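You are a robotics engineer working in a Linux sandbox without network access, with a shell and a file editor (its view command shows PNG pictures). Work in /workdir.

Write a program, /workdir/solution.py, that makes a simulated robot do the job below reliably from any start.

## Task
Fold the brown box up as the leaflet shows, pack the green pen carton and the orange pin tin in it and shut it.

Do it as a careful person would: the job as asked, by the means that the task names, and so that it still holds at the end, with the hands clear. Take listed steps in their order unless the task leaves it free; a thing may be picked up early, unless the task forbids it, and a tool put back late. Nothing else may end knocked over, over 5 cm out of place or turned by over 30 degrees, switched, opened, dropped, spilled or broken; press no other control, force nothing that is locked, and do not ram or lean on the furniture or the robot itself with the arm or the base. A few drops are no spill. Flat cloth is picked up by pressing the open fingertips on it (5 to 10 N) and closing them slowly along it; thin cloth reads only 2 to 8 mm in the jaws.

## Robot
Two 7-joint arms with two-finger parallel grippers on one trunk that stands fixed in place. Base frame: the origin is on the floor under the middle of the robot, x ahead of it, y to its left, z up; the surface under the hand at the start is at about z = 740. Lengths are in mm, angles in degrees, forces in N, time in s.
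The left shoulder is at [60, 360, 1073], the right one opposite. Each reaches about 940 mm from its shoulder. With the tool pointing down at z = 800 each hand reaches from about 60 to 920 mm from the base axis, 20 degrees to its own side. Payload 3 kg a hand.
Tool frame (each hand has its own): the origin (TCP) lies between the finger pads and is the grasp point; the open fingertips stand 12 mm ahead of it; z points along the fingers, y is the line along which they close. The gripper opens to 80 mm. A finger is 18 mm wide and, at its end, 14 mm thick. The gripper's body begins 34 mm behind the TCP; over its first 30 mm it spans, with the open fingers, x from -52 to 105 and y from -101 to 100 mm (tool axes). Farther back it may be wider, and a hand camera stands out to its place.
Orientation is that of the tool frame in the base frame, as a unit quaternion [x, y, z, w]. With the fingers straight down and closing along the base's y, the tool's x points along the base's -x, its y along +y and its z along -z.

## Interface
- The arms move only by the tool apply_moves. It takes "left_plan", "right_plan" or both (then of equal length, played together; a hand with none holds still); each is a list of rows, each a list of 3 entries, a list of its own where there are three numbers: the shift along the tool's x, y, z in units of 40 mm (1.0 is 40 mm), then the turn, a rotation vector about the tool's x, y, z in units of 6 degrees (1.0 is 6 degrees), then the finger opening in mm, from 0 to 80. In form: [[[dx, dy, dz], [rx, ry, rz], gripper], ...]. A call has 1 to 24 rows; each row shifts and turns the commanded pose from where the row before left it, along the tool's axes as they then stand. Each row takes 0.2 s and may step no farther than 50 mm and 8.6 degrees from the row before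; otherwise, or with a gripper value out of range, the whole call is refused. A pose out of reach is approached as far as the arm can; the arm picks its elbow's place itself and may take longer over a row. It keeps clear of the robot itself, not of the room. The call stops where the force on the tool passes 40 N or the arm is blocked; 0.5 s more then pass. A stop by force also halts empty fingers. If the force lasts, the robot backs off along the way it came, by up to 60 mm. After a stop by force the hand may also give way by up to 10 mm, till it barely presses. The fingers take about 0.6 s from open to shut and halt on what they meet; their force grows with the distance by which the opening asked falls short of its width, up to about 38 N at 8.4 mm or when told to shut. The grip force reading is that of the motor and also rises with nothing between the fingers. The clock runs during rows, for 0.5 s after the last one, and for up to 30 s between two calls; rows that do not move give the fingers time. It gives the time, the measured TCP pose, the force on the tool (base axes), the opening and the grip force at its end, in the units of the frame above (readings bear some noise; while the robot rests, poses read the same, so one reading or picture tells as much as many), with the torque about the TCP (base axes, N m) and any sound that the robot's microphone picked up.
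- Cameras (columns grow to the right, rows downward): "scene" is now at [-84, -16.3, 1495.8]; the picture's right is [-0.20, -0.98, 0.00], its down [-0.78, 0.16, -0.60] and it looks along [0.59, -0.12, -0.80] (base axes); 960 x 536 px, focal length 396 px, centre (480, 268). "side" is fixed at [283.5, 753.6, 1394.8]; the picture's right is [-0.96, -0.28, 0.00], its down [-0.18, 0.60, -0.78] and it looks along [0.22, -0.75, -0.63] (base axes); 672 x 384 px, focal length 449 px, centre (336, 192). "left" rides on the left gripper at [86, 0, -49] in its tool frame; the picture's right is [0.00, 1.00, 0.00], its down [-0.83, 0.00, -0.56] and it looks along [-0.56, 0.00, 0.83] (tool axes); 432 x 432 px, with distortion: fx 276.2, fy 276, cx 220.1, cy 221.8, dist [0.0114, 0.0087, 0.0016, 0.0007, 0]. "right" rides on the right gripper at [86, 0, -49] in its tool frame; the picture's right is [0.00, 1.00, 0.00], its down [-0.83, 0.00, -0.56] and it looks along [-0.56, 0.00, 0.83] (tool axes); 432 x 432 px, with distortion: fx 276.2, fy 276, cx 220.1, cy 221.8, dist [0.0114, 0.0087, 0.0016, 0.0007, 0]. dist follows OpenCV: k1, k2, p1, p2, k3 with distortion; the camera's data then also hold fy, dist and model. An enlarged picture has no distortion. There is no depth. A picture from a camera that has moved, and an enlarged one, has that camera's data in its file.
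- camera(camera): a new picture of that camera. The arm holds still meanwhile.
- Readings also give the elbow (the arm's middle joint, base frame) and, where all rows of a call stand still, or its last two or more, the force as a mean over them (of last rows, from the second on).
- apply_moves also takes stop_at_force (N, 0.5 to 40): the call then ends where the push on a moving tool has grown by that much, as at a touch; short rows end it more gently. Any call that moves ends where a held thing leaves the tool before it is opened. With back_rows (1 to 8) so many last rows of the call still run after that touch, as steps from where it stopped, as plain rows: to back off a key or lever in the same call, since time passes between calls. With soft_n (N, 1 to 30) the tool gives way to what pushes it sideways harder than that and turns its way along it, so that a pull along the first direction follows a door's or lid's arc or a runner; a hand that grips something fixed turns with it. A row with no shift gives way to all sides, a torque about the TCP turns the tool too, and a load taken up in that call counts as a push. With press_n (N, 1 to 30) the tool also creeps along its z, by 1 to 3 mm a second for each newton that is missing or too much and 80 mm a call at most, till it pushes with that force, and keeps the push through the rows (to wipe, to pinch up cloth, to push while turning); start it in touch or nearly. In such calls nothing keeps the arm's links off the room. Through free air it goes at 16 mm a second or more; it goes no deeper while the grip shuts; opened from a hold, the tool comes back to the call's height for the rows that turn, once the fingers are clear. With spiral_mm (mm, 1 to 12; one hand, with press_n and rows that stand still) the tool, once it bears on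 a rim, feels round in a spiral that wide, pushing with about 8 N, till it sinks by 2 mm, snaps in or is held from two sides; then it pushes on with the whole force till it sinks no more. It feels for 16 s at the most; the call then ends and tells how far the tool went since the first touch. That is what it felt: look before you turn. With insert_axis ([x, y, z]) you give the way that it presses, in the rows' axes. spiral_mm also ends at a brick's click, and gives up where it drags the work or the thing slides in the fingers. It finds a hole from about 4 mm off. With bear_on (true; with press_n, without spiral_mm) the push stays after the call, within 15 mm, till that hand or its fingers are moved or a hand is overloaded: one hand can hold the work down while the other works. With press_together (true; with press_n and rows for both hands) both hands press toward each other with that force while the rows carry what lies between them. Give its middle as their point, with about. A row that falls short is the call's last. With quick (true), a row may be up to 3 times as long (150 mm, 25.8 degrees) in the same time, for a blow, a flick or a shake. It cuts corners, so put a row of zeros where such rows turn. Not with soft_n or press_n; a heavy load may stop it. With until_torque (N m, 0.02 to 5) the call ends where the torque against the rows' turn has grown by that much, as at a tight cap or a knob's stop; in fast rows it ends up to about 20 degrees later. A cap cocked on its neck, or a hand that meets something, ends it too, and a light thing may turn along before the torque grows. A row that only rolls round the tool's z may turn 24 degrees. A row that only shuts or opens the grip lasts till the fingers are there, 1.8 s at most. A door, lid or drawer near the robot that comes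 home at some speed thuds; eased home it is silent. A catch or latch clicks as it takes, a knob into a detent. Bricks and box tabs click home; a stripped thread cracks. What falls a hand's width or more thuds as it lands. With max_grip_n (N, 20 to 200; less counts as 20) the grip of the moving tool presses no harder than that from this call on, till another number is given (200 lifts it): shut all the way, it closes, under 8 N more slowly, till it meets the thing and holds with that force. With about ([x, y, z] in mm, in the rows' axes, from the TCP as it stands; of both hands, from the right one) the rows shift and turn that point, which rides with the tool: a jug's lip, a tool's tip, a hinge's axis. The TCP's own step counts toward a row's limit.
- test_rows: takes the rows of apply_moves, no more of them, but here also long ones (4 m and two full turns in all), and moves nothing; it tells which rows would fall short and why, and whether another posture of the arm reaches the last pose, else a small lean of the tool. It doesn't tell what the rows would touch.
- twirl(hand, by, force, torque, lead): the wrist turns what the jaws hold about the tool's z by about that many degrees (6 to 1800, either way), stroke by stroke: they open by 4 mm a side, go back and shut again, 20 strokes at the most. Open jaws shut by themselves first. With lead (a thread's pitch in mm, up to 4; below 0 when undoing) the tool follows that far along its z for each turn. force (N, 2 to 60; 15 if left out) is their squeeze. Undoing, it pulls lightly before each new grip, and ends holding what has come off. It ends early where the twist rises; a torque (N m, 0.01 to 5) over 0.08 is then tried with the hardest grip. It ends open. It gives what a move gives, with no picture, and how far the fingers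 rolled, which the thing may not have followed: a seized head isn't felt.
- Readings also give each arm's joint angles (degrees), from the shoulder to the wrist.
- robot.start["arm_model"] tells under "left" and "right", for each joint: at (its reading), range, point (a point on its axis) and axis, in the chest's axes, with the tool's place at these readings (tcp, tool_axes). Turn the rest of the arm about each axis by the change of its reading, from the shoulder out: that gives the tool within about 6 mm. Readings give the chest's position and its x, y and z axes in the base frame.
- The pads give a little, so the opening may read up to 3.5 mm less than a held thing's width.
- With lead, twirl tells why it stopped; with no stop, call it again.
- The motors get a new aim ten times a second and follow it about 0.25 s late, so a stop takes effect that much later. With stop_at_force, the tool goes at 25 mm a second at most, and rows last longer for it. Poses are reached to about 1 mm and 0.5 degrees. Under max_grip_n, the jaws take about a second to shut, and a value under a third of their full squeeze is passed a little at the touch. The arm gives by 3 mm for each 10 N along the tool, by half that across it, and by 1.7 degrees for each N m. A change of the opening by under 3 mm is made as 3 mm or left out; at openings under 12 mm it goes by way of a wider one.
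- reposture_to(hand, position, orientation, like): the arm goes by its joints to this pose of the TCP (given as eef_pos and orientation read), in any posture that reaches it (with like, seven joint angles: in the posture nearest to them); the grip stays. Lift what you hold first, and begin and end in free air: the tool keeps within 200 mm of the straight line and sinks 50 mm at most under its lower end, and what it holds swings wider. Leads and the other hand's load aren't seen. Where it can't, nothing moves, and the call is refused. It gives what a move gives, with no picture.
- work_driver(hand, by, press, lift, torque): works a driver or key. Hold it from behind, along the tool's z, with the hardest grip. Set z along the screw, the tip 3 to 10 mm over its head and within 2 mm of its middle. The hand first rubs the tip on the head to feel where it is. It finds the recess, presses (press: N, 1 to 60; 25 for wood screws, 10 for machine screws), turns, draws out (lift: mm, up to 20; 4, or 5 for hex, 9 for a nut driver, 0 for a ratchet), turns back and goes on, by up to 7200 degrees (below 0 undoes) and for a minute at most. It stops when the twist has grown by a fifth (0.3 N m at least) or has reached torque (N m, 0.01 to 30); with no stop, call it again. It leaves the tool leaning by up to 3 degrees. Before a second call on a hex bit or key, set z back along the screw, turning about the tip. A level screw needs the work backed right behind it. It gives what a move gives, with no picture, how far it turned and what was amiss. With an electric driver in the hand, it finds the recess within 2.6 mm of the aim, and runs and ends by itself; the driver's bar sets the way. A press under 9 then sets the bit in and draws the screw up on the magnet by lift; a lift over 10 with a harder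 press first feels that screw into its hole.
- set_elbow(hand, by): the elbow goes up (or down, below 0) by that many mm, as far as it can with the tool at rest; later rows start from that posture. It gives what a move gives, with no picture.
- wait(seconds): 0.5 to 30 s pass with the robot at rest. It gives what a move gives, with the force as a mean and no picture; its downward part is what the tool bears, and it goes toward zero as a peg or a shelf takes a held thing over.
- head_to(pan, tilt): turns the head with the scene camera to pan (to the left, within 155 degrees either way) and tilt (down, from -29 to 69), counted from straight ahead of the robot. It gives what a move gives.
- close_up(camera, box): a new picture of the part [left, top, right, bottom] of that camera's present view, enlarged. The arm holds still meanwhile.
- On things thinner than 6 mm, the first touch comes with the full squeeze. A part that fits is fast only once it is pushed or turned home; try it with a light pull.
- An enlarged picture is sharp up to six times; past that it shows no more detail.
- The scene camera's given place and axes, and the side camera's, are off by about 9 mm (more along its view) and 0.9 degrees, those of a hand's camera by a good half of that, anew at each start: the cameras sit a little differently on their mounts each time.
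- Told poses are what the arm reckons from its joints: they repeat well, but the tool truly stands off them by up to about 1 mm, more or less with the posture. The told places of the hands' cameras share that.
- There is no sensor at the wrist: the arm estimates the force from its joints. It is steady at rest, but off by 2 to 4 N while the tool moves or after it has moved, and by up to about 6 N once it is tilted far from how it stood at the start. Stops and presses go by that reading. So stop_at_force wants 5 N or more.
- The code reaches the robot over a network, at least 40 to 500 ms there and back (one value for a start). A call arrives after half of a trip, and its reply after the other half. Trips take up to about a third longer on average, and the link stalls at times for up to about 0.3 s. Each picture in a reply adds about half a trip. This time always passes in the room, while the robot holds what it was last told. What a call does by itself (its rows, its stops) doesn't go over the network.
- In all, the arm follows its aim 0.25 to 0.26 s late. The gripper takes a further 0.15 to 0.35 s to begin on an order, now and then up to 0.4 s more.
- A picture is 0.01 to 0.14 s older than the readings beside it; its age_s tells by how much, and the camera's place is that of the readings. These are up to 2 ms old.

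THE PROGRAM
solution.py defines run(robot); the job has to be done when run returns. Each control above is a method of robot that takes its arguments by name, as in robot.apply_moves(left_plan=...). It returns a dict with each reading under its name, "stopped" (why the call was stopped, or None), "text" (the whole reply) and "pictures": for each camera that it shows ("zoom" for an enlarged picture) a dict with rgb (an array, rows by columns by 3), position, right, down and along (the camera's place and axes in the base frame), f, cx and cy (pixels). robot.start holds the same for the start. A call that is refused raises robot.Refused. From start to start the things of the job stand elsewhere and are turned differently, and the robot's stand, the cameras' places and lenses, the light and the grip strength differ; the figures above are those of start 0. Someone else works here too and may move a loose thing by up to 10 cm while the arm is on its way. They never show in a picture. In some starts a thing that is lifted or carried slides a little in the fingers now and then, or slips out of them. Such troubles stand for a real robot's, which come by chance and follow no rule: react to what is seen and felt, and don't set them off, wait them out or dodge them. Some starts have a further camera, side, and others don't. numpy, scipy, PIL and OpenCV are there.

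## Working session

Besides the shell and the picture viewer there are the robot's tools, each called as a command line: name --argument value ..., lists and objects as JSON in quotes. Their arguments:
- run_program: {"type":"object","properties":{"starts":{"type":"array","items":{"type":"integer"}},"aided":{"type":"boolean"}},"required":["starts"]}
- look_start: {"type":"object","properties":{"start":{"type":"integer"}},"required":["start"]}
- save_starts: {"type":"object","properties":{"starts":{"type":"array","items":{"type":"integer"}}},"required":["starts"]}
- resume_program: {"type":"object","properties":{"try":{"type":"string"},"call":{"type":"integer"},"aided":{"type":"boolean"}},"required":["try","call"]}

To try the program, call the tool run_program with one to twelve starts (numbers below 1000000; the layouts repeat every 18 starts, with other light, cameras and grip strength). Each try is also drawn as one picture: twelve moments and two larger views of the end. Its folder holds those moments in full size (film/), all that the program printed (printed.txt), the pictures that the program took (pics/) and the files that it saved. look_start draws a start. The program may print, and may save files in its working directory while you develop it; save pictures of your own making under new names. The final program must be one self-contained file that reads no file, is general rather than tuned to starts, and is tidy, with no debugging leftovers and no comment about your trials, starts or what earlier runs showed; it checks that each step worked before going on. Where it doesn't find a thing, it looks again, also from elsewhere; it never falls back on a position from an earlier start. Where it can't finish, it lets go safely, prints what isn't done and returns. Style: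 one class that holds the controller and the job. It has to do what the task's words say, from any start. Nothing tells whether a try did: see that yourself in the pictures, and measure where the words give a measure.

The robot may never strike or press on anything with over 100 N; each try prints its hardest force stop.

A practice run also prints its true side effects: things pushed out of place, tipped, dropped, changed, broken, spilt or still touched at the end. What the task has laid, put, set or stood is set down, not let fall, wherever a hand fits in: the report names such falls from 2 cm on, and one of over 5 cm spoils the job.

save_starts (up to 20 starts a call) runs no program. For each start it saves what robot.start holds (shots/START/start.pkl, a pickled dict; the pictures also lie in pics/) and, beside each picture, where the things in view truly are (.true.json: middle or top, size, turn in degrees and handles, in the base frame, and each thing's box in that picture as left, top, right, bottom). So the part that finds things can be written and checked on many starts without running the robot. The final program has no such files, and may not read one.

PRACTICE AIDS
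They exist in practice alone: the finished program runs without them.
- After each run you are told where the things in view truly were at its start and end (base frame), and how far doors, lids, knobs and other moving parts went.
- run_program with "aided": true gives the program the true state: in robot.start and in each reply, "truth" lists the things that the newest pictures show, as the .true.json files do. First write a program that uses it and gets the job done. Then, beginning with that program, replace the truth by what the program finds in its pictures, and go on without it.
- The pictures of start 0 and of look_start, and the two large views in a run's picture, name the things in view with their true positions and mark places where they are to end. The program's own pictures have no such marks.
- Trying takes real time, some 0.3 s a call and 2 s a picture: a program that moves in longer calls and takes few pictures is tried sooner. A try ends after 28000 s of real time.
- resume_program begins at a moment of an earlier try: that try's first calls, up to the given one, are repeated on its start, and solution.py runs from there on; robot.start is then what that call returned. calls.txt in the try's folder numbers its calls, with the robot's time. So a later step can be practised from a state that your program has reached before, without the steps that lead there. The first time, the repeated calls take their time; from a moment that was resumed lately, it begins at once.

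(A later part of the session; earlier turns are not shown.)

```bash
cd /workdir && cat dev/conf.py && cat b.sh && wc -l src/*.py && cat src/a_model.py src/b_move.py
```

```text
VERBOSE=1; SAVE=0; PLACE=(548.3,70,-4.5)
#!/bin/sh
# b.sh [dev files]: builds solution.py
cat src/a_model.py src/b_move.py src/c_see.py src/d_room.py src/e_fold.py "$@" > solution.py
python -m py_compile solution.py
  295 src/a_model.py
  171 src/b_move.py
  244 src/c_see.py
  184 src/d_room.py
  366 src/e_fold.py
 1260 total
"""Folds the brown box as its leaflet shows, packs the pen carton and the pin tin, and shuts it.

Lengths are in mm, angles in degrees. Work on the box is described in the box's own frame: the origin
is on the table under the middle of its floor, y runs from the front wall to the lid and z is up.
A "place" is x, y and yaw on the table. A hand's position is that of the middle between its fingertips.
"""
import re
from contextlib import suppress
from itertools import product
from types import SimpleNamespace

import cv2
import numpy as np
from scipy.ndimage import distance_transform_edt, map_coordinates
from scipy.optimize import least_squares
from scipy.spatial.transform import Rotation

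EX, EY, EZ = np.eye(3)
TABLE = 740.0


# ---------------------------------------------------------------- geometry

def rot(axis, angle):
    return cv2.Rodrigues(np.radians(angle) * np.asarray(axis, float))[0]


def pose(position, turn=np.eye(3)):
    result = np.eye(4)
    result[:3, :3], result[:3, 3] = turn, position
    return result


def frame(place, height=0.0):
    return pose([place[0], place[1], TABLE + height], rot(EZ, place[2]))


def carried(transform, points):
    return np.asarray(points, float) @ transform[:3, :3].T + transform[:3, 3]


def spread(places, points):
    """The x and y of points, given in a thing's own frame, for each of the thing's places."""
    places, points = np.asarray(places, float)[..., None, :], np.asarray(points, float)
    cos, sin = np.cos(np.radians(places[..., 2])), np.sin(np.radians(places[..., 2]))
    return np.stack([places[..., 0] + cos * points[:, 0] - sin * points[:, 1],
                     places[..., 1] + sin * points[:, 0] + cos * points[:, 1]], -1)


def shifted(a, b):
    """How far a place is from another, with a degree counting as 2 mm."""
    return np.linalg.norm((np.asarray(a) - b) * (1, 1, 2), axis=-1)


def apart(a, b):
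    """The distance and the angle between two poses."""
    return (np.linalg.norm(a[:3, 3] - b[:3, 3]),
            np.degrees(Rotation.from_matrix(a[:3, :3].T @ b[:3, :3]).magnitude()))


def between(a, b, share):
    turn = Rotation.from_matrix(a[:3, :3].T @ b[:3, :3]).as_rotvec()
    return pose(a[:3, 3] + share * (b[:3, 3] - a[:3, 3]),
                a[:3, :3] @ Rotation.from_rotvec(share * turn).as_matrix())


def row(a, b, opening):
    """The row of apply_moves that leads from one pose of the tool to another."""
    shift = np.linalg.inv(a) @ b
    turn = Rotation.from_matrix(shift[:3, :3]).as_rotvec(degrees=True)
    return [(shift[:3, 3] / 40).tolist(), (turn / 6).tolist(), float(opening)]


def ray(angle):
    """The direction that rises by this angle from y toward z."""
    return rot(EX, angle) @ EY


# ---------------------------------------------------------------- the robot

HANDS = ("left", "right")
OTHER = {"left": "right", "right": "left"}
OUTWARD = {"left": 1, "right": -1}
SHOULDER = {hand: np.array([60.0, 360.0 * OUTWARD[hand]]) for hand in HANDS}
REACH = (320, 765)          # from shoulder to wrist, seen from above
SHOULDER_ROOM = 245         # from a wrist to the other arm's shoulder
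ELBOW_OUT = np.array([[-126, 40, 121, 160, -44, 53, 32], [-35, 49, 49, 80, -38, 68, 19]])
ELBOW_OUT_AT = (350, 720)   # how far straight ahead of the shoulder these two postures hold the tool
TIP = 12.3                  # from the TCP to the fingertips
THICK, WIDE = 14.5, 17.5    # a fingertip, along and across the line of closing
ALONG = np.diag([-1.0, 1.0, -1.0])                                       # fingers close along y
ACROSS = {hand: rot(EZ, -90 * OUTWARD[hand]) @ ALONG for hand in HANDS}  # along x, camera outward
PARKED = {hand: pose([400, 540 * OUTWARD[hand], 1060], rot(EZ, -45 * OUTWARD[hand]) @ ALONG)
          for hand in HANDS}


def hand_hull(position, turn, opening):
    """The outermost points of the fingertips, the gripper's body and its camera."""
    points = [(x, y * (opening / 2 + THICK), 0) for x, y in product((-9, 9), (-1, 1))]
    points += [(x, y, -46) for x, y in product((-30, 30), (-101, 101))] + [(-52, 0, -56), (105, 0, -60)]
    return carried(pose(position, turn), points)


# ---------------------------------------------------------------- the box and the goods

def band(half, y0, y1, half_at_end=None):
    end = half_at_end or half
    return [(-half, y0), (half, y0), (end, y1), (-end, y1)]


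def panel(parent, hinge, axis, outline):
    """A piece of card that folds up about an axis; points along its rim are kept for finding it."""
    corners = np.array([(x, y, 0.0) for x, y in outline])
    hinge, axis = np.array([*hinge, 0.0]), np.array(axis, float)
    out, rim = np.cross(EZ, axis), []
    for a, b in zip(corners, np.roll(corners, -1, 0)):
        length = np.linalg.norm(b - a)
        along, count = (b - a) / length, max(1, int(length / 6))
        normal = np.cross(along, EZ) * np.sign(np.cross(along, EZ) @ (a - corners.mean(0)))
        rim += [(a + (b - a) * (i + 0.5) / count, along, normal) for i in range(count)]
    return SimpleNamespace(parent=parent, hinge=hinge, axis=axis, out=out, rim=np.array(rim),
                           length=((corners - hinge) @ out).max(),
                           solid=np.vstack([corners - CARD / 2 * EZ, corners + CARD / 2 * EZ]))


CARD = 3.0
WALL = 55.1                 # from hinge to hinge
LID = 153.1
HALF_X, HALF_Y = 91.5, 81.5
WALL_TOP = np.array([0.0, -79.0, 58.3])
LID_HOLD = (np.array([0.0, 156.0, CARD + 2.1]), rot(EX, 14) @ ACROSS["right"], 70)
FRONT_GRIP = (np.array([0.0, -78.0, 28.0]), ALONG, 3 * CARD)
SIDES = {"left": -1, "right": 1}
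ENDS = {"front": -1, "back": 1}
PANELS = {
    "floor": panel(None, (0, 0), EX, band(HALF_X, -HALF_Y, HALF_Y)),
    "front wall": panel("floor", (0, -HALF_Y), -EX, band(93, -HALF_Y, -136.6)),
    "wall top": panel("front wall", (0, -136.6), -EX, band(89, -136.6, -143.4)),
    "inner wall": panel("wall top", (0, -143.4), -EX, band(89, -143.4, -196.3, 86.3)),
    "back wall": panel("floor", (0, HALF_Y), EX, band(HALF_X, HALF_Y, 136.6)),
    "lid": panel("back wall", (0, 136.6), EX, band(87, 136.6, 289.7)),
    "lid flap": panel("lid", (0, 289.7), EX, band(82.3, 289.7, 335.5, 70.8)),
}
EAR = np.array([(94.5, 78.3), (144.8, 78.3), (144.8, 117.5), (135, 137.8), (94.5, 137.8)])
WING = np.array([(87, 141.5), (100, 145.3), (110.5, 154), (120, 166), (134.3, 193.5), (134.3, 263.4), (87, 282.5)])
for _side, _k in SIDES.items():
    PANELS[f"{_side} side"] = panel("floor", (_k * HALF_X, 0), -_k * EY, [
        (_k * HALF_X, -78.3), (_k * 146.7, -78.3), (_k * 146.7, 78.3), (_k * HALF_X, 78.3)])
    PANELS[f"{_side} lid wing"] = panel("lid", (_k * 87, 232), -_k * EY, WING * (_k, 1))
    for _end, _m in ENDS.items():
        PANELS[f"{_side} {_end} ear"] = panel(f"{_side} side", (0, _m * 78.3), _m * EX, EAR * (_k, _m))


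def hangs_on(name, names):
    return name is not None and (name in names or hangs_on(PANELS[name].parent, names))


def panel_frames(place, angles):
    frames = {"floor": frame(place, CARD / 2)}
    for name, angle in angles.items():
        part = PANELS[name]
        turn = rot(part.axis, angle)
        frames[name] = frames[part.parent] @ pose(part.hinge - turn @ part.hinge, turn)
    return frames


def good(width, outline):
    return SimpleNamespace(width=width, outline=np.array(outline, float),
                           solid=np.array([(x, y, z) for x, y in outline for z in (0, 18)], float))


CARTON, TIN = "green pen carton", "orange pin tin"
GOODS = {CARTON: good(42, list(product((-70, -35, 0, 35, 70), (-21, 21)))),
         TIN: good(54, [(rot(EZ, angle) @ EX)[:2] * 27 for angle in range(0, 360, 15)])}
GRASP_HEIGHT = 7.0


def station(outline, support, *stands):
    """The room that a step takes: the card's outline, what must rest on the table, the hands' farthest stands."""
    hull = np.vstack([hand_hull(position, turn, opening) for _, position, turn, opening in stands])
    corners = np.array(outline, float)
    rim = np.vstack([np.linspace(a, b, 5)[:-1] for a, b in zip(corners, np.roll(corners, -1, 0))])
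    return SimpleNamespace(points=np.vstack([np.c_[rim, np.zeros(len(rim))], hull]), outline=corners,
                           support=np.array(support),
                           wrists=[(hand, position - 220 * turn[:, 2]) for hand, position, turn, _ in stands])


FLAT = [(-88, -200), (88, -200), (147, -138), (147, 138), (135, 264), (71, 336),
        (-71, 336), (-135, 264), (-147, 138), (-147, -138)]
TRAY = [(-94, -84), (94, -84), (135, 190), (135, 264), (71, 336), (-71, 336), (-135, 264), (-135, 190)]
STATIONS = {
    **{(side, hand): station(FLAT, band(70, -110, 150), (OTHER[hand], (-60 * k, -95 * m, 3), ALONG, 80),
                             (hand, (135 * k, 0, 42), rot(EY, -12 * k) @ ACROSS[hand], 0),
                             *((hand, (170 * k, y * m, 0), ACROSS[hand], 0) for y in (0, 55)))
       for side, k in SIDES.items() for hand, m in OUTWARD.items()},
    "front": station(FLAT, band(70, -170, 200), ("left", (0, 148, 3), ALONG, 80), ("right", (0, -245, 3), ALONG, 44),
                     *(("right", (99 * k, -152, 17), ACROSS["right"], 70) for k in SIDES.values())),
    "back ears": station(TRAY, band(80, -85, 85), ("right", WALL_TOP, ACROSS["right"], 80),
                         *(("left", (99 * k, 152, 17), ACROSS["left"], 70) for k in SIDES.values())),
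    "lid flap": station(TRAY, band(70, -85, 200), ("right", *LID_HOLD),
                        ("left", (0, 356, 0), ALONG, 0)),
    **{f"{side} lid wing": station(TRAY, band(70, -85, 200), ("right", *LID_HOLD),
                                   ("left", (158 * k, 236, 0), ACROSS["left"], 0)) for side, k in SIDES.items()},
    "lid": station(TRAY, band(85, -82, 82), ("right", (0, -78, 28), ALONG, 40),
                   ("right", WALL_TOP, rot(EX, 45) @ ACROSS["right"], 60),
                   ("left", (0, 380, 50), rot(EX, -30) @ ALONG, 0), ("left", (0, 45, 60), ALONG, 80)),
}
ORDER = ["front", "back ears", "lid flap", "left lid wing", "right lid wing", "lid"]


# ---------------------------------------------------------------- pictures and the map of the table

def develop(camera, picture):
    """A picture without distortion, sorted by how its colours differ from the table's green."""
    lens = np.array([[picture["f"], 0, picture["cx"]], [0, picture.get("fy", picture["f"]), picture["cy"]], [0, 0, 1]])
    rgb = picture["rgb"]
    if "dist" in picture:
        rgb = cv2.undistort(rgb, lens, np.asarray(picture["dist"], float))
    red, green, blue = np.log(cv2.GaussianBlur(rgb.astype(np.float32), (0, 0), 0.7) + 4).transpose(2, 0, 1)
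    warm, cold, lit = red - green, blue - green, red > np.log(30)
    greenish = (warm < -0.06) & (warm > -0.33) & (cold < -0.03) & (green > np.log(70))
    warm -= np.median(np.append(warm[greenish], [-0.16] * 300))
    cold -= np.median(np.append(cold[greenish], [-0.14] * 300))
    tin = (warm > 0.58) & (cold < -0.38) & (red > np.log(55))
    card = (warm > 0.2) & (warm - cold > 0.3) & lit & ~tin
    table = (abs(warm) < 0.12) & (abs(cold) < 0.11) & lit
    carton = (warm < -0.22) & (cold < -0.05) & (green > np.log(35))
    axes = np.array([picture["right"], picture["down"], picture["along"]]).T
    return SimpleNamespace(camera=camera, lens=lens, pose=pose(picture["position"], axes), light=green,
                           brown=warm - cold / 2, card=card, table=table, masks={CARTON: carton, TIN: tin},
                           vote=np.where(card, 1, np.where(table, -1, -0.25)).astype(np.float32))


def sample(image, pixels):
    return map_coordinates(image, [pixels[..., 1], pixels[..., 0]], order=1, mode="nearest", output=float)


def paint(canvas, points):
    """Fills the convex hull of these pixels."""
    cv2.fillConvexPoly(canvas, cv2.convexHull((np.clip(points, -3000, 3000) * 16).astype(np.int32)), 1, shift=4)
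    return canvas


def card_edges(view, pixels, normals, reach):
    """How far out along each normal the card's edge lies, and where there is one within reach."""
    steps = np.arange(-reach - 3, reach + 3.1, 0.5)
    line = pixels[:, None] + steps[:, None] * normals[:, None]
    brown = sample(view.brown, line)
    plausible = (sample(view.card, line)[:, :-12] > 0.5) & (brown[:, :-12] - brown[:, 12:] > 0.17)
    fall = (brown[:, 4:-8] - brown[:, 8:-4]) * plausible * (1 - 0.3 * (steps[6:-6] / reach) ** 2)
    best = fall.argmax(1)
    window = np.take_along_axis(brown, best[:, None] + np.arange(13), 1)
    inner, outer = window[:, :2].mean(1, keepdims=True), window[:, -2:].mean(1, keepdims=True)
    share = np.clip((window - outer) / np.maximum(inner - outer, 0.05), 0, 1)
    return steps[best] + (share.sum(1) - 0.5) / 2, fall.max(1) > 0.07


CELL = 3.0
MAP_CORNER = np.array([120.0, -560.0])
MAP_POINTS = MAP_CORNER + CELL * np.stack(np.meshgrid(np.arange(310), np.arange(470)), -1)
PLACES = np.array(list(product(range(270, 721, 10), range(-240, 361, 10), range(-30, 31, 6))), float)
NEARBY = np.array(list(product(range(-40, 41, 4), range(-40, 41, 4), np.arange(-6, 6.1, 1.5))))


def cells(points):
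    return (np.asarray(points)[..., :2] - MAP_CORNER) / CELL


def empty_map():
    return np.zeros(MAP_POINTS.shape[:2], np.uint8)


def distance_to(mask):
    """For each cell of the map, the distance to the marked area; below zero within it."""
    mask = mask.astype(bool)
    return CELL * (distance_transform_edt(~mask) - distance_transform_edt(mask))


def least(distances, places, points):
    """For each place of a thing, the least value of a distance map at the thing's points."""
    return sample(distances, cells(spread(places, points))).min(-1)


def reach_margin(hand, wrists):
    distance = np.linalg.norm(wrists - SHOULDER[hand], axis=-1)
    across = np.linalg.norm(wrists - SHOULDER[OTHER[hand]], axis=-1)
    return np.min([distance - REACH[0], REACH[1] - distance, across - SHOULDER_ROOM], 0)


def arm_margin(hand, wrists, points):
    """How well the other arm's wrist, at these points, keeps clear of the bulge at the end of this forearm."""
    back = SHOULDER[hand] - wrists
    length = np.linalg.norm(back, axis=-1, keepdims=True)
    inward = OUTWARD[hand] * back[..., ::-1] * (-1, 1)
    return np.linalg.norm(wrists + (111 * back + 0.2 * (length - 600) * inward) / length - points, axis=-1) - 106

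class BoxJob:
    """The controller and the job.

    A move that is stopped raises InterruptedError, upon which the step is tried afresh from what is
    then seen. RuntimeError ends the job.
    """

    def __init__(self, robot):
        self.robot = robot
        self.now = robot.start
        self.aim = {hand: self.tcp(hand) for hand in HANDS}
        self.opening = dict.fromkeys(HANDS, 80.0)
        self.working = set()
        self.carrying = False
        self.clicks = 0
        self.mount = {camera: np.zeros(6) for camera in ("scene", *HANDS)}
        self.place = np.zeros(3)
        self.angle = {name: 0.0 for name in PANELS if name != "floor"}
        self.goods = {}
        self.clear = self.support = self.station = None
        self.dead_ends = []

    # ------------------------------------------------------------ moving

    def call(self, control, **arguments):
        reply = getattr(self.robot, control)(**arguments)
        self.now = {**self.now, **reply}
        self.clicks += reply["text"].count("click")
        return reply

    def wait(self, seconds):
        self.call("wait", seconds=seconds)

    def tcp(self, hand):
        return pose(self.now[f"{hand}_eef_pos"], Rotation.from_quat(self.now[f"{hand}_orientation"]).as_matrix())

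    def at(self, position, turn, place=None):
        """The TCP's pose that has the fingertips at a position in the box's frame, or in that of a place."""
        return frame(self.place if place is None else place) @ pose(position - TIP * turn[:, 2], turn)

    def tip(self, hand, measured=False):
        """Where in the box's frame the fingertips are told to be, or are, and how the hand is turned."""
        tool = np.linalg.inv(frame(self.place)) @ (self.tcp(hand) if measured else self.aim[hand])
        return tool[:3, 3] + TIP * tool[:3, 2], tool[:3, :3]

    def send(self, marks, feel):
        """Plays one row for each of these poses. Returns how many were done, and why no more."""
        for first in range(0, len(next(iter(marks.values()))), 24):
            arguments = {"stop_at_force": feel} if feel else {}
            for hand, poses in marks.items():
                poses = [self.aim[hand], *poses[first:first + 24]]
                arguments[f"{hand}_plan"] = [row(a, b, self.opening[hand]) for a, b in zip(poses, poses[1:])]
                self.aim[hand] = poses[-1]
            reply = self.call("apply_moves", **arguments)
            if reply["stopped"]:
                self.aim = {hand: self.tcp(hand) for hand in HANDS}
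                return first + int(re.search(r"row (\d+)|$", reply["stopped"])[1] or 1) - 1, reply["stopped"]
            for hand in marks:
                if f"{hand} hand out of reach" in reply["text"] and apart(self.aim[hand], self.tcp(hand))[0] > 8:
                    goal, self.aim[hand] = self.aim[hand], self.tcp(hand)
                    if goal[2, 3] < TABLE + 120:
                        self.dead_ends.append((self.station, self.place))
                        return first, f"the {hand} hand falls short"
        return 0, None

    def play(self, paths, step=30.0, turn=7.0, hold=0, feel=None):
        """Moves hands through their poses together; with feel (N), tells whether a touch ended it.

        The move goes on after card has slid between the fingers, which is reported as a thing let go.
        A slow move also goes on after a jolt or two, as card that snaps over gives them.
        """
        jolts = 2 if step <= 8 else 0
        for _ in range(8):
            aims, marks = dict(self.aim), {hand: [self.aim[hand]] for hand in paths}
            for goals in zip(*paths.values()):
                legs = [(marks[hand][-1], goal) for hand, goal in zip(paths, goals)]
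                count = int(np.ceil(max(1, np.max([np.divide(apart(*leg), (step, turn)) for leg in legs]) - 1e-6)))
                for hand, leg in zip(paths, legs):
                    marks[hand] += [between(*leg, (i + 1) / count) for i in range(count)]
            marks = {hand: poses[1:] + poses[-1:] * hold for hand, poses in marks.items()}
            done, stopped = self.send(marks, feel)
            if not stopped or (feel and "force" in stopped):
                return bool(stopped)
            if jolts and "force" in stopped:
                jolts, done = jolts - 1, max(0, done - 2)
            elif self.carrying or "held thing" not in stopped:
                break
            count = len(next(iter(marks.values())))
            paths, hold = {hand: marks.get(hand, [aims[hand]] * count)[done:] for hand in HANDS}, 0
        raise InterruptedError(stopped)

    def move(self, hand, *poses, opening=None, **how):
        if opening is not None:
            self.opening[hand] = opening
        return self.play({hand: poses or [self.aim[hand]]}, **how)

    def grip(self, hand, opening):
        opens = opening > self.opening[hand]
        self.move(hand, opening=opening, hold=4)
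        if opens:
            self.aim[hand] = self.tcp(hand)

    def rise(self, hand, height=90.0):
        position, turn = self.tip(hand)
        if position[2] < height - 1:
            self.move(hand, self.at([*position[:2], height], turn), step=25)
        if apart(self.aim[hand], self.tcp(hand))[0] > 2.5:
            self.aim[hand] = self.tcp(hand)

    def hop(self, hand, position, turn, opening=None, over=85.0, place=None):
        """Up, across and down to a position. A hand that comes from its parking place sets its elbow out."""
        if hand not in self.working:
            above = self.at([*position[:2], max(position[2], 200)], turn, place)
            self.move(hand, above, step=45, turn=8.5)
            self.set_elbow(hand, above)
            self.working.add(hand)
        self.rise(hand, over)
        self.move(hand, self.at([*position[:2], max(position[2], over)], turn, place), self.at(position, turn, place),
                  opening=opening, step=40, turn=8.5)

    def set_elbow(self, hand, goal):
        """Takes the posture with the elbow outward, which leaves the other arm the most room."""
        x, y = goal[:2, 3] - SHOULDER[hand]
        bearing = -OUTWARD[hand] * np.degrees(np.arctan2(y, x))
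        yaw = -OUTWARD[hand] * np.degrees(np.arctan2(-goal[1, 0], -goal[0, 0]))
        joints = np.array([np.interp(np.hypot(x, y), ELBOW_OUT_AT, ends) for ends in ELBOW_OUT.T])
        joints[[0, 6]] += bearing, bearing - yaw
        with suppress(self.robot.Refused):
            self.call("reposture_to", hand=hand, position=goal[:3, 3].tolist(), like=joints.tolist(),
                      orientation=Rotation.from_matrix(goal[:3, :3]).as_quat().tolist())
        self.aim[hand] = self.tcp(hand)

    def park(self, *hands):
        hands = [hand for hand in hands if apart(self.aim[hand], PARKED[hand])[0] > 20]
        for hand in hands:
            if self.now[f"{hand}_opening"] > self.opening[hand] + 2:
                self.grip(hand, min(80, self.now[f"{hand}_opening"] + 30))
            self.rise(hand, 200)
            self.working.discard(hand)
        if hands:
            self.play({hand: [PARKED[hand]] for hand in hands}, step=45, turn=8.5)

    def withdraw(self):
        """Lets go, and draws both hands back along their fingers and away."""
        for hand in sorted(self.working, reverse=True):
            with suppress(InterruptedError):
                self.grip(hand, min(80, max(self.opening[hand], self.now[f"{hand}_opening"] + 16)))
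            with suppress(InterruptedError):
                self.move(hand, self.aim[hand] @ pose([0, 0, -35]), step=12)
                self.grip(hand, 80)
                self.move(hand, self.aim[hand] @ pose([0, 0, -25]), step=12)
        for hand in HANDS:
            with suppress(InterruptedError):
                self.park(hand)

    def touch(self, hand, height):
        """Lowers the fingertips onto what is expected at this height, and tells where they meet it."""
        position, turn = self.tip(hand)
        depths = (4, 2.8, 1.7, 0.7, -0.3, -1.3, -2.3)
        self.move(hand, *(self.at([*position[:2], height + depth], turn) for depth in depths), step=8)
        level = self.tip(hand, measured=True)[0][2]
        if level > height + 5:
            raise InterruptedError("the fingers can't get down")
        return level

    def hold(self, hand, position, turn, opening=80, depth=6.5, over=85.0):
        """Holds the card down with the fingertips, by aiming this far below the touch."""
        self.hop(hand, position + 10 * EZ, turn, opening, over)
        self.move(hand, self.at([*position[:2], self.touch(hand, position[2]) - depth], turn), step=1.2)
```

```bash
cd /workdir && cat src/c_see.py src/d_room.py
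```

```text
    # ------------------------------------------------------------ seeing

    def picture(self, camera):
        return develop(camera, self.call("camera", camera=camera)["pictures"][camera])

    def camera_pose(self, view):
        mount = self.mount[view.camera]
        return view.pose @ pose(mount[:3], rot(mount[3:], 1))

    def project(self, view, points):
        camera = self.camera_pose(view)
        rays = (points - camera[:3, 3]) @ camera[:3, :3] @ view.lens.T
        return rays[..., :2] / np.maximum(rays[..., 2:], 20)

    def from_above(self, view, image):
        """An image as it falls on the map of the table."""
        pixels = self.project(view, np.dstack([MAP_POINTS, empty_map() + TABLE])).astype(np.float32)
        return cv2.remap(image.astype(np.float32), pixels[..., 0], pixels[..., 1], cv2.INTER_LINEAR)

    def silhouette(self, view):
        canvas = np.zeros(view.card.shape, np.uint8)
        for name, transform in panel_frames(self.place, self.angle).items():
            paint(canvas, self.project(view, carried(transform, PANELS[name].solid)))
        return canvas

    def rims(self, view, names):
        """Points on these panels' rims: their panel, their place on it, their pixel and its outward normal."""
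        frames, found = panel_frames(self.place, self.angle), []
        for name in names:
            points, along, outward = PANELS[name].rim.transpose(1, 0, 2)
            middle, ahead, beyond, above = (self.project(view, carried(frames[name], points + shift))
                                            for shift in (0, along, outward, EZ))
            normals = (ahead - middle)[:, ::-1] * (1, -1)
            normals *= (np.sign(((beyond - middle) * normals).sum(1)) / (np.hypot(*normals.T) + 1e-9))[:, None]
            points = points + np.sign(((above - middle) * normals).sum(1))[:, None] * CARD / 2 * EZ
            pixels = self.project(view, carried(frames[name], points))
            shown = np.all((pixels > 5) & (pixels < np.array(view.card.shape[::-1]) - 6), 1)
            found.append([part[shown] for part in (np.full(len(points), list(PANELS).index(name)),
                                                   points, pixels, normals)])
        return [np.concatenate(parts) for parts in zip(*found)]

    def contour(self, view):
        """Those rim points that lie on the box's silhouette."""
        rims, covered = self.rims(view, PANELS), self.silhouette(view)
        outer = sum(sample(covered, rims[2] + out * rims[3]) for out in (2.5, 5)) < 0.5
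        return [part[outer] for part in rims]

    def likeness(self, view, names=()):
        """How well the model covers the brown in a picture, and these panels' rims lie on edges."""
        score = float((self.silhouette(view) * view.vote).sum())
        if names:
            _, _, pixels, normals = self.rims(view, names)
            contrast = abs(sample(view.light, pixels + 3 * normals) - sample(view.light, pixels - 3 * normals))
            score += 60 * np.minimum(contrast, 0.4).sum()
        return score

    def scan(self, view, names):
        """Tries every angle of each of these panels and keeps the best."""
        def score(angles):
            self.angle.update(angles)
            return self.likeness(view, list(angles))

        for name in names:
            options = [{name: angle} for angle in np.arange(-42 if "ear" in name else 0, 136, 3.0)]
            if name.endswith("side"):  # folding a side far over bends its ears outward
                options = [{name: angle, **{name.replace("side", f"{end} ear"): bend * (angle > 60) for end in ENDS}}
                           for angle, bend in product(np.arange(0, 112, 3.0), (-10, -20, -30))]
            if name == "front wall":
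                options = [{name: wall, "wall top": 0.25 * curl, "inner wall": 0.75 * curl}
                           for wall, curl in product(np.arange(0, 91, 3.0), range(0, 181, 6))]
            self.angle.update(max(options, key=score))

    def placed(self, owners, points):
        """Points, each given on its own panel, in the base frame."""
        frames = panel_frames(self.place, self.angle)
        frames = np.array([frames[name] for name in PANELS])[owners]
        return np.einsum("nij,nj->ni", frames[:, :3, :3], points) + frames[:, :3, 3]

    def align(self, view, names=(), width=4):
        """Takes the nearby place that has the most of the outline on edges, leaving out what hangs on these panels."""
        owners, points, _, normals = self.contour(view)
        steady = np.array([not hangs_on(name, names) for name in PANELS])[owners]
        points = carried(np.linalg.inv(frame(self.place)), self.placed(owners, points)[steady])
        places = self.place + NEARBY
        pixels = self.project(view, np.insert(spread(places, points), 2, points[:, 2] + TABLE, axis=2))
        inside, outside = (sample(view.vote, pixels + out * normals[steady]) for out in (-width, width))
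        self.place = places[np.argmax((inside - outside).sum(1) - 0.15 * shifted(places, self.place))]

    def fit(self, views, cameras=()):
        """Fits the box's place, its bent creases and these cameras' mounts to the card's edges."""
        bent = [name for name, angle in self.angle.items() if angle or self.angle.get(PANELS[name].parent, 0) > 45]
        values = np.concatenate([self.place, [self.angle[name] for name in bent], *map(self.mount.get, cameras)])
        expected = np.append(values[:3 + len(bent)], np.zeros(6 * len(cameras)))
        trust = 1 / np.array([200, 200, 60] + [4] * len(bent) + [6, 6, 15, 0.6, 0.6, 0.6] * len(cameras)) ** 2

        def adopt(values):
            self.place = values[:3]
            self.angle.update(zip(bent, values[3:]))
            self.mount.update(zip(cameras, values[3 + len(bent):].reshape(-1, 6)))

        def errors(values):
            adopt(values)
            return np.concatenate([((self.project(view, self.placed(owners, points)) - pixels) * normals).sum(1)
                                   for view, owners, points, pixels, normals in edges])

        for reach in (30, 20, 12, 8, 5, 4) if cameras else (14, 9, 6, 4, 4):
            edges = []
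            for view in views:
                owners, points, pixels, normals = self.contour(view)
                offsets, found = card_edges(view, pixels, normals, reach)
                edges.append((view, owners[found], points[found], (pixels + offsets[:, None] * normals)[found],
                              normals[found]))
            error, change = errors(values), np.zeros(len(values))
            slopes = np.array([(errors(values + 0.02 * unit) - error) / 0.02 for unit in np.eye(len(values))])
            for _ in range(8):
                weighted = slopes / (4 + 4 * (5 * (error + change @ slopes) / reach) ** 2) ** (1 if cameras else 1.5)
                change = -np.linalg.solve(weighted @ slopes.T + np.diag(trust),
                                          weighted @ error + trust * (values - expected))
            values = values + change
            adopt(values)

    def agrees(self, view, tolerance=0.2):
        """Whether card lies just inside the model's silhouette and none just outside, where that can be seen."""
        _, _, pixels, normals = self.contour(view)
        inside, outside = (sample(view.vote, pixels + out * normals) for out in (-3, 3))
        right, wrong = ((inside > 0.5) & (outside < 0)).sum(), ((inside < -0.7) | (outside > 0.7)).sum()
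        return right > 25 and wrong < tolerance * right

    def match(self, view, names=()):
        """Brings the model into line with a picture, after these panels were worked on."""
        expected = self.place
        self.align(view, names)
        for _ in range(2):
            self.scan(view, names)
            self.fit([view])
        return self.agrees(view, 0.4 if shifted(self.place, expected) < 8 else 0.2)

    def search(self, view):
        """Looks for the box, as it is now folded, all over the table."""
        votes, best = self.from_above(view, view.vote), (0, None)
        middle = np.array([450.0, 100.0])
        left, top = cells(middle).astype(int)
        for yaw in range(-180, 180, 5):
            self.place = np.array([*middle, yaw])
            shape = self.from_above(view, self.silhouette(view))
            kernel = np.pad(2 * shape - cv2.dilate(shape, np.ones((13, 13))), 125)[top:top + 251, left:left + 251]
            scores = cv2.filter2D(votes, -1, kernel, borderType=cv2.BORDER_CONSTANT)
            if scores.max() > best[0]:
                best = scores.max(), np.array([*MAP_POINTS.reshape(-1, 2)[scores.argmax()], yaw])
        if best[1] is not None:
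            self.place = best[1]
            self.match(view)
        return best[1] is not None

    def overview(self, pan=5):
        """A picture of the whole table, with the arms out of the way."""
        self.park(*HANDS)
        self.call("head_to", pan=pan, tilt=53)
        return self.picture("scene")

    def view_from(self, hand, position, turn, opening=80, place=None):
        self.hop(hand, np.array(position, float), turn, opening, over=position[2], place=place)
        return self.picture(hand)

    def look(self, hand, *names):
        """Measures the box with a hand's camera; if it isn't as expected, looks for it from afar first."""
        stand = (0, -115, 200) if hand == "right" else (0, 290 if self.angle["left back ear"] > 45 else 200, 200)
        for pan in (5, -15, 25, None):
            place, angles = self.place, dict(self.angle)
            if self.match(self.view_from(hand, stand, ACROSS[hand], 0), names):
                return
            self.place, self.angle = place, angles
            if pan is not None:
                view = self.overview(pan)
                if not self.match(view, names) and not self.search(view):
                    self.place, self.angle = place, angles
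        raise RuntimeError("the box can't be made out")

    def calibrate(self, hand, overview):
        """Learns from the flat blank's outline how a hand's camera and the head's sit on their mounts."""
        side = OUTWARD[hand]
        views = [self.view_from(hand, (x, 68 + side * y, height), rot(EZ, -side * yaw) @ ALONG)
                 for x, y, height, yaw in ((0, 185, 260, 90), (30, 95, 160, 90), (-50, 60, 200, 0))]
        self.park(hand)
        self.align(views[0], width=10)
        self.fit([overview, *views], ["scene", hand])
        return all(map(self.agrees, [overview, *views]))

    def find_blank(self):
        for pan in (5, -15, 25):
            self.mount = {camera: np.zeros(6) for camera in self.mount}
            view = self.overview(pan)
            if self.search(view) and all(self.calibrate(hand, view) for hand in HANDS):
                return True
        return False

    def spot(self, view, name):
        """The place of one of the goods in a picture, or None, and whether its whole outline fits there."""
        camera, solid = self.camera_pose(view), GOODS[name].solid
        mask = cv2.morphologyEx(view.masks[name].astype(np.uint8), cv2.MORPH_CLOSE, np.ones((5, 5)))
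        fan = np.array([(rot(EZ, angle) @ EX)[:2] for angle in range(0, 360, 10)]).T

        def errors(place, pixels):
            excess = (self.project(view, carried(frame(place, 1), solid)) @ fan).max(0) - (pixels @ fan).max(0)
            return excess - np.clip(excess.mean(), -1, 2.5)

        best = (np.inf, None)
        for blob in sorted(cv2.findContours(mask, cv2.RETR_EXTERNAL, cv2.CHAIN_APPROX_NONE)[0], key=len)[-8:]:
            pixels = blob[:, 0].astype(float)
            rays = np.c_[pixels, np.ones(len(pixels))] @ np.linalg.inv(view.lens).T @ camera[:3, :3].T
            depths = (TABLE + 12 - camera[2, 3]) / np.minimum(rays[:, 2], -0.05)
            middle, size, yaw = cv2.minAreaRect((camera[:3, 3] + depths[:, None] * rays)[:, :2].astype(np.float32))
            if min(size) < 15 or max(size) > 190 or sample(self.support, cells([middle]))[0] < -30:
                continue
            scale = depths.mean() / view.lens[0, 0]
            result = least_squares(errors, [*middle, yaw + 90 * (size[0] < size[1])], args=(pixels,),
                                   loss="soft_l1", max_nfev=30)
            misfit = np.sqrt(np.mean(result.fun ** 2)) * scale / (1.5 + scale)
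            if misfit < best[0]:
                best = misfit, result.x
        return best[1], best[0] < 1

    def survey(self):
        """Maps the table top and what stands on it, and finds the goods."""
        view = self.overview()
        table = (self.from_above(view, view.table) > 0.5).astype(np.uint8)
        own, card = (self.from_above(view, image) > 0.3 for image in (self.silhouette(view), view.card))
        _, labels, stats, _ = cv2.connectedComponentsWithStats(cv2.morphologyEx(table, cv2.MORPH_OPEN, np.ones((5, 5))))
        large = [label for label in range(1, len(stats)) if stats[label, cv2.CC_STAT_AREA] > 1500]
        if not large:
            return False
        top = paint(empty_map(), np.argwhere(np.isin(labels, large))[:, ::-1])
        self.support = -distance_to(top)
        for name in GOODS:
            place, _ = self.spot(view, name)
            if place is not None:
                self.goods[name] = place
                shape = paint(np.zeros(view.card.shape, np.uint8),
                              self.project(view, carried(frame(place), GOODS[name].solid)))
                own |= self.from_above(view, shape) > 0.5
        others = (self.support > 9) & (table == 0) & (distance_to(own) > np.where(card, 40, 12))
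        self.clear = distance_to(cv2.morphologyEx(others.astype(np.uint8), cv2.MORPH_OPEN, np.ones((3, 3))))
        return True

    # ------------------------------------------------------------ making room

    def clearance(self, places, points):
        """How far points of a thing stay from what stands on the table; the leaflet leans back by half its height."""
        return sample(self.clear, cells(spread(places, points) - 0.5 * points[:, 2:] * (1, 0))).min(-1)

    def margin(self, name, places):
        """The least of clearance, support and reach that a step has with the box at these places."""
        room = STATIONS[name]
        margins = [self.clearance(places, room.points), least(self.support, places, room.support)]
        wrists = [(hand, spread(places, [wrist])[..., 0, :]) for hand, wrist in room.wrists]
        margins += [reach_margin(hand, wrist) for hand, wrist in wrists]
        margins += [arm_margin(hand, wrist, point) for (hand, wrist), (other, point) in product(wrists, wrists)
                    if other != hand]
        margins += [shifted(places, place) - 50 for step, place in self.dead_ends if step == name]
        return np.min(margins, 0)

    def standing_sides(self):
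        return [side for side in SIDES if self.angle[f"{side} side"] > 78]

    def route(self, names):
        """A place for the box for these steps and all later ones, with as few shifts as leave enough room."""
        names = [*names, *ORDER[ORDER.index(names[-1]) + 1:]]
        margins = [self.margin(name, PLACES) for name in names]
        place, route = self.place, {}
        for i, name in enumerate(names):
            for end in range(len(names), i, -1):
                shared = np.min(margins[i:end], 0)
                if shared[abs(PLACES[:, 2]) < 15].max() > 22:
                    break
            movable = i > 0 or self.standing_sides()
            if movable and self.margin(name, place) < min(15, shared.max() - 6):
                effort = 0.03 * shifted(PLACES, place) + 0.4 * abs(PLACES[:, 2])
                place = PLACES[np.argmax(np.minimum(shared, 30) - effort)]
            route[name] = place
        return route

    def swept(self, route):
        """The distance map of the area that the card and the fingertips cover along a route."""
        area, previous = empty_map(), self.place
        for name, place in route.items():
            room = STATIONS[name]
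            paint(area, cells(spread(place, room.points[room.points[:, 2] < 25])))
            paint(area, cells(spread([previous, place], room.outline).reshape(-1, 2)))
            previous = place
        return distance_to(area)

    def make_room(self, *names):
        """Puts goods that are in the way aside, and shifts the box to where the first of these steps can be done."""
        self.station = None
        for _ in range(3):
            route = self.route(names)
            for item in GOODS:
                if item in self.goods and least(self.swept(route), self.goods[item], GOODS[item].outline) < 5:
                    self.insist(f"putting the {item} aside", lambda: self.put_aside(item, route))
            if np.array_equal(route[names[0]], self.place):
                break
            self.drag(route[names[0]])
        if self.margin(names[0], self.place) < -25:
            raise RuntimeError("there is no room to work")
        self.station = names[0]

    def pinch(self, hand, position, turn, thickness):
        self.hop(hand, position, turn, 40)
        self.grip(hand, 0)
        if not thickness - 2.5 < self.now[f"{hand}_opening"] < thickness + 5:
            raise InterruptedError("the wall isn't in the fingers")

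    def drag(self, goal):
        """Slides the box by its front wall or, while that still lies flat, by a side wall."""
        grips = [("right", *FRONT_GRIP)] if self.clicks >= 2 else [
            (hand, np.array([SIDES[side] * HALF_X, 0, 30]), ACROSS[hand], CARD)
            for side, hand in product(self.standing_sides(), HANDS)]
        hand, position, turn, thickness = max(
            grips, key=lambda grip: reach_margin(grip[0], spread([self.place, goal], [grip[1]])).min())
        self.park(OTHER[hand])
        self.look(hand)
        self.pinch(hand, position, turn, thickness)
        self.move(hand, self.at(position + EZ, turn), self.at(position + EZ, turn, goal), self.at(position, turn, goal),
                  step=10, turn=2, hold=2)
        self.place = goal
        self.grip(hand, 40)
        self.look(hand)

    # ------------------------------------------------------------ the goods

    def locate(self, name):
        """Measures one of the goods from right above it; if it isn't there, looks round for it."""
        elsewhere = [(0, -60, 260), (0, -260, 260), (180, -260, 260), (-120, -260, 260)]
        self.park("left")
        for stand in [None] * 4 + elsewhere + [None] * 3:
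            if name in self.goods:
                x, y, _ = self.goods.pop(name)
                view = self.view_from("right", (0, 0, 120), ALONG, place=(x, y, 0))
                place, whole = self.spot(view, name)
                if place is not None:
                    self.goods[name] = place
                    if whole and np.hypot(place[0] - x, place[1] - y) < 30:
                        return place
            else:
                view = self.overview() if stand is None else self.view_from("right", stand, ALONG)
                place, _ = self.spot(view, name)
                if place is not None:
                    self.goods[name] = place
        raise RuntimeError(f"the {name} can't be found")

    def grasp_margin(self, name, places, box):
        """How clear a hand on one of the goods stays of other things, of the other one and of the box's walls."""
        hull = hand_hull(GRASP_HEIGHT * EZ, ALONG, GOODS[name].width + 16)
        walls = paint(empty_map(), cells(spread(box, band(HALF_X + 3, -HALF_Y - 3, HALF_Y))))
        margins = [self.clearance(places, hull * (1, 1, 0.3)), reach_margin("right", places[:, :2])]
        if self.standing_sides() or box is not self.place:
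            margins.append(least(distance_to(walls), places, hull[:8]))
        for other in self.goods.keys() - {name}:
            taken = distance_to(paint(empty_map(), cells(spread(self.goods[other], GOODS[other].outline))))
            margins.append(least(taken, places, np.vstack([GOODS[name].outline, hull[:4, :2]])) - 5)
        return np.min(margins, 0)

    def pick(self, name):
        """Takes one of the goods, just located, with the right hand."""
        x, y, yaw = self.goods[name]
        yaws = [(yaw + 45) % 180 - 45] if name == CARTON else range(-30, 121, 15)
        places = np.array([(x, y, yaw) for yaw in yaws], float)
        place = places[np.argmax(np.minimum(self.grasp_margin(name, places, self.place), 20)
                                 - 0.02 * abs(places[:, 2] - 45))]
        inside = self.in_box(name, 0) and self.angle["front wall"] > 45
        self.hop("right", 32 * EZ, ALONG, GOODS[name].width + (10 if inside else 16), place=place)
        if self.move("right", self.at((13 if inside else GRASP_HEIGHT + 1) * EZ, ALONG, place), step=4, feel=12):
            raise InterruptedError("the fingers met something")
        self.grip("right", GOODS[name].width - 8)
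        self.check_grip(name)

    def check_grip(self, name):
        if abs(self.now["right_opening"] - GOODS[name].width + 1.5) > 4:
            raise InterruptedError(f"the {name} isn't in the fingers")

    def put(self, name, place, height, over):
        """Carries what the right hand holds to a place and sets it down there."""
        self.carrying = True
        try:
            self.hop("right", (height + 14) * EZ, ALONG, over=over, place=place)
            self.check_grip(name)
        finally:
            self.carrying = False
            self.goods[name] = np.append(self.tcp("right")[:2, 3], 0)
        self.move("right", self.at(height * EZ, ALONG, place), step=3, feel=10)
        self.goods[name] = np.array(place, float)
        self.grip("right", GOODS[name].width + 10)
        self.rise("right")

    def put_aside(self, name, route):
        area, outline = self.swept(route), GOODS[name].outline
        if least(area, self.locate(name), outline) >= 5:
            return True
        places = np.array(list(product(range(240, 800, 12), range(-420, int(route["lid"][1]) + 70, 12),
                                       range(-30, 121, 15))), float)
        room = np.min([least(area, places, outline) - 10, least(self.support, places, outline) - 10,
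                       self.grasp_margin(name, places, route["lid"])], 0)
        effort = np.linalg.norm(places[:, :2] - self.goods[name][:2], axis=1)
        place = places[np.argmax(np.minimum(room, 20) - 0.02 * effort)]
        if np.linalg.norm(place[:2] - self.goods[name][:2]) > 15:
            self.pick(name)
            self.put(name, place, GRASP_HEIGHT + 0.5, over=80 if self.standing_sides() else 36)
        return np.linalg.norm(place[:2] - self.locate(name)[:2]) < 20

    def in_box(self, name, margin):
        """Whether one of the goods lies within the walls, by this margin."""
        outline = np.c_[spread(self.goods[name], GOODS[name].outline), np.zeros(len(GOODS[name].outline))]
        x, y, _ = carried(np.linalg.inv(frame(self.place)), outline).T
        return abs(x).max() < 92 - margin and -76 + margin < y.min() and y.max() < 80 - margin

    def pack(self, name):
        """Lays one of the goods in the box: the carton toward the front, the tin behind it."""
        y, yaw = (-17, 0) if name == CARTON else (36, 90)
        self.look("right")
        self.locate(name)
        if not self.in_box(name, 5):
            self.pick(name)
            self.put(name, [*spread(self.place, [(0, y)])[0], self.place[2] + yaw], 13, over=80)
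            self.locate(name)
        if self.in_box(name, 5):
            del self.goods[name]
        return name not in self.goods
```

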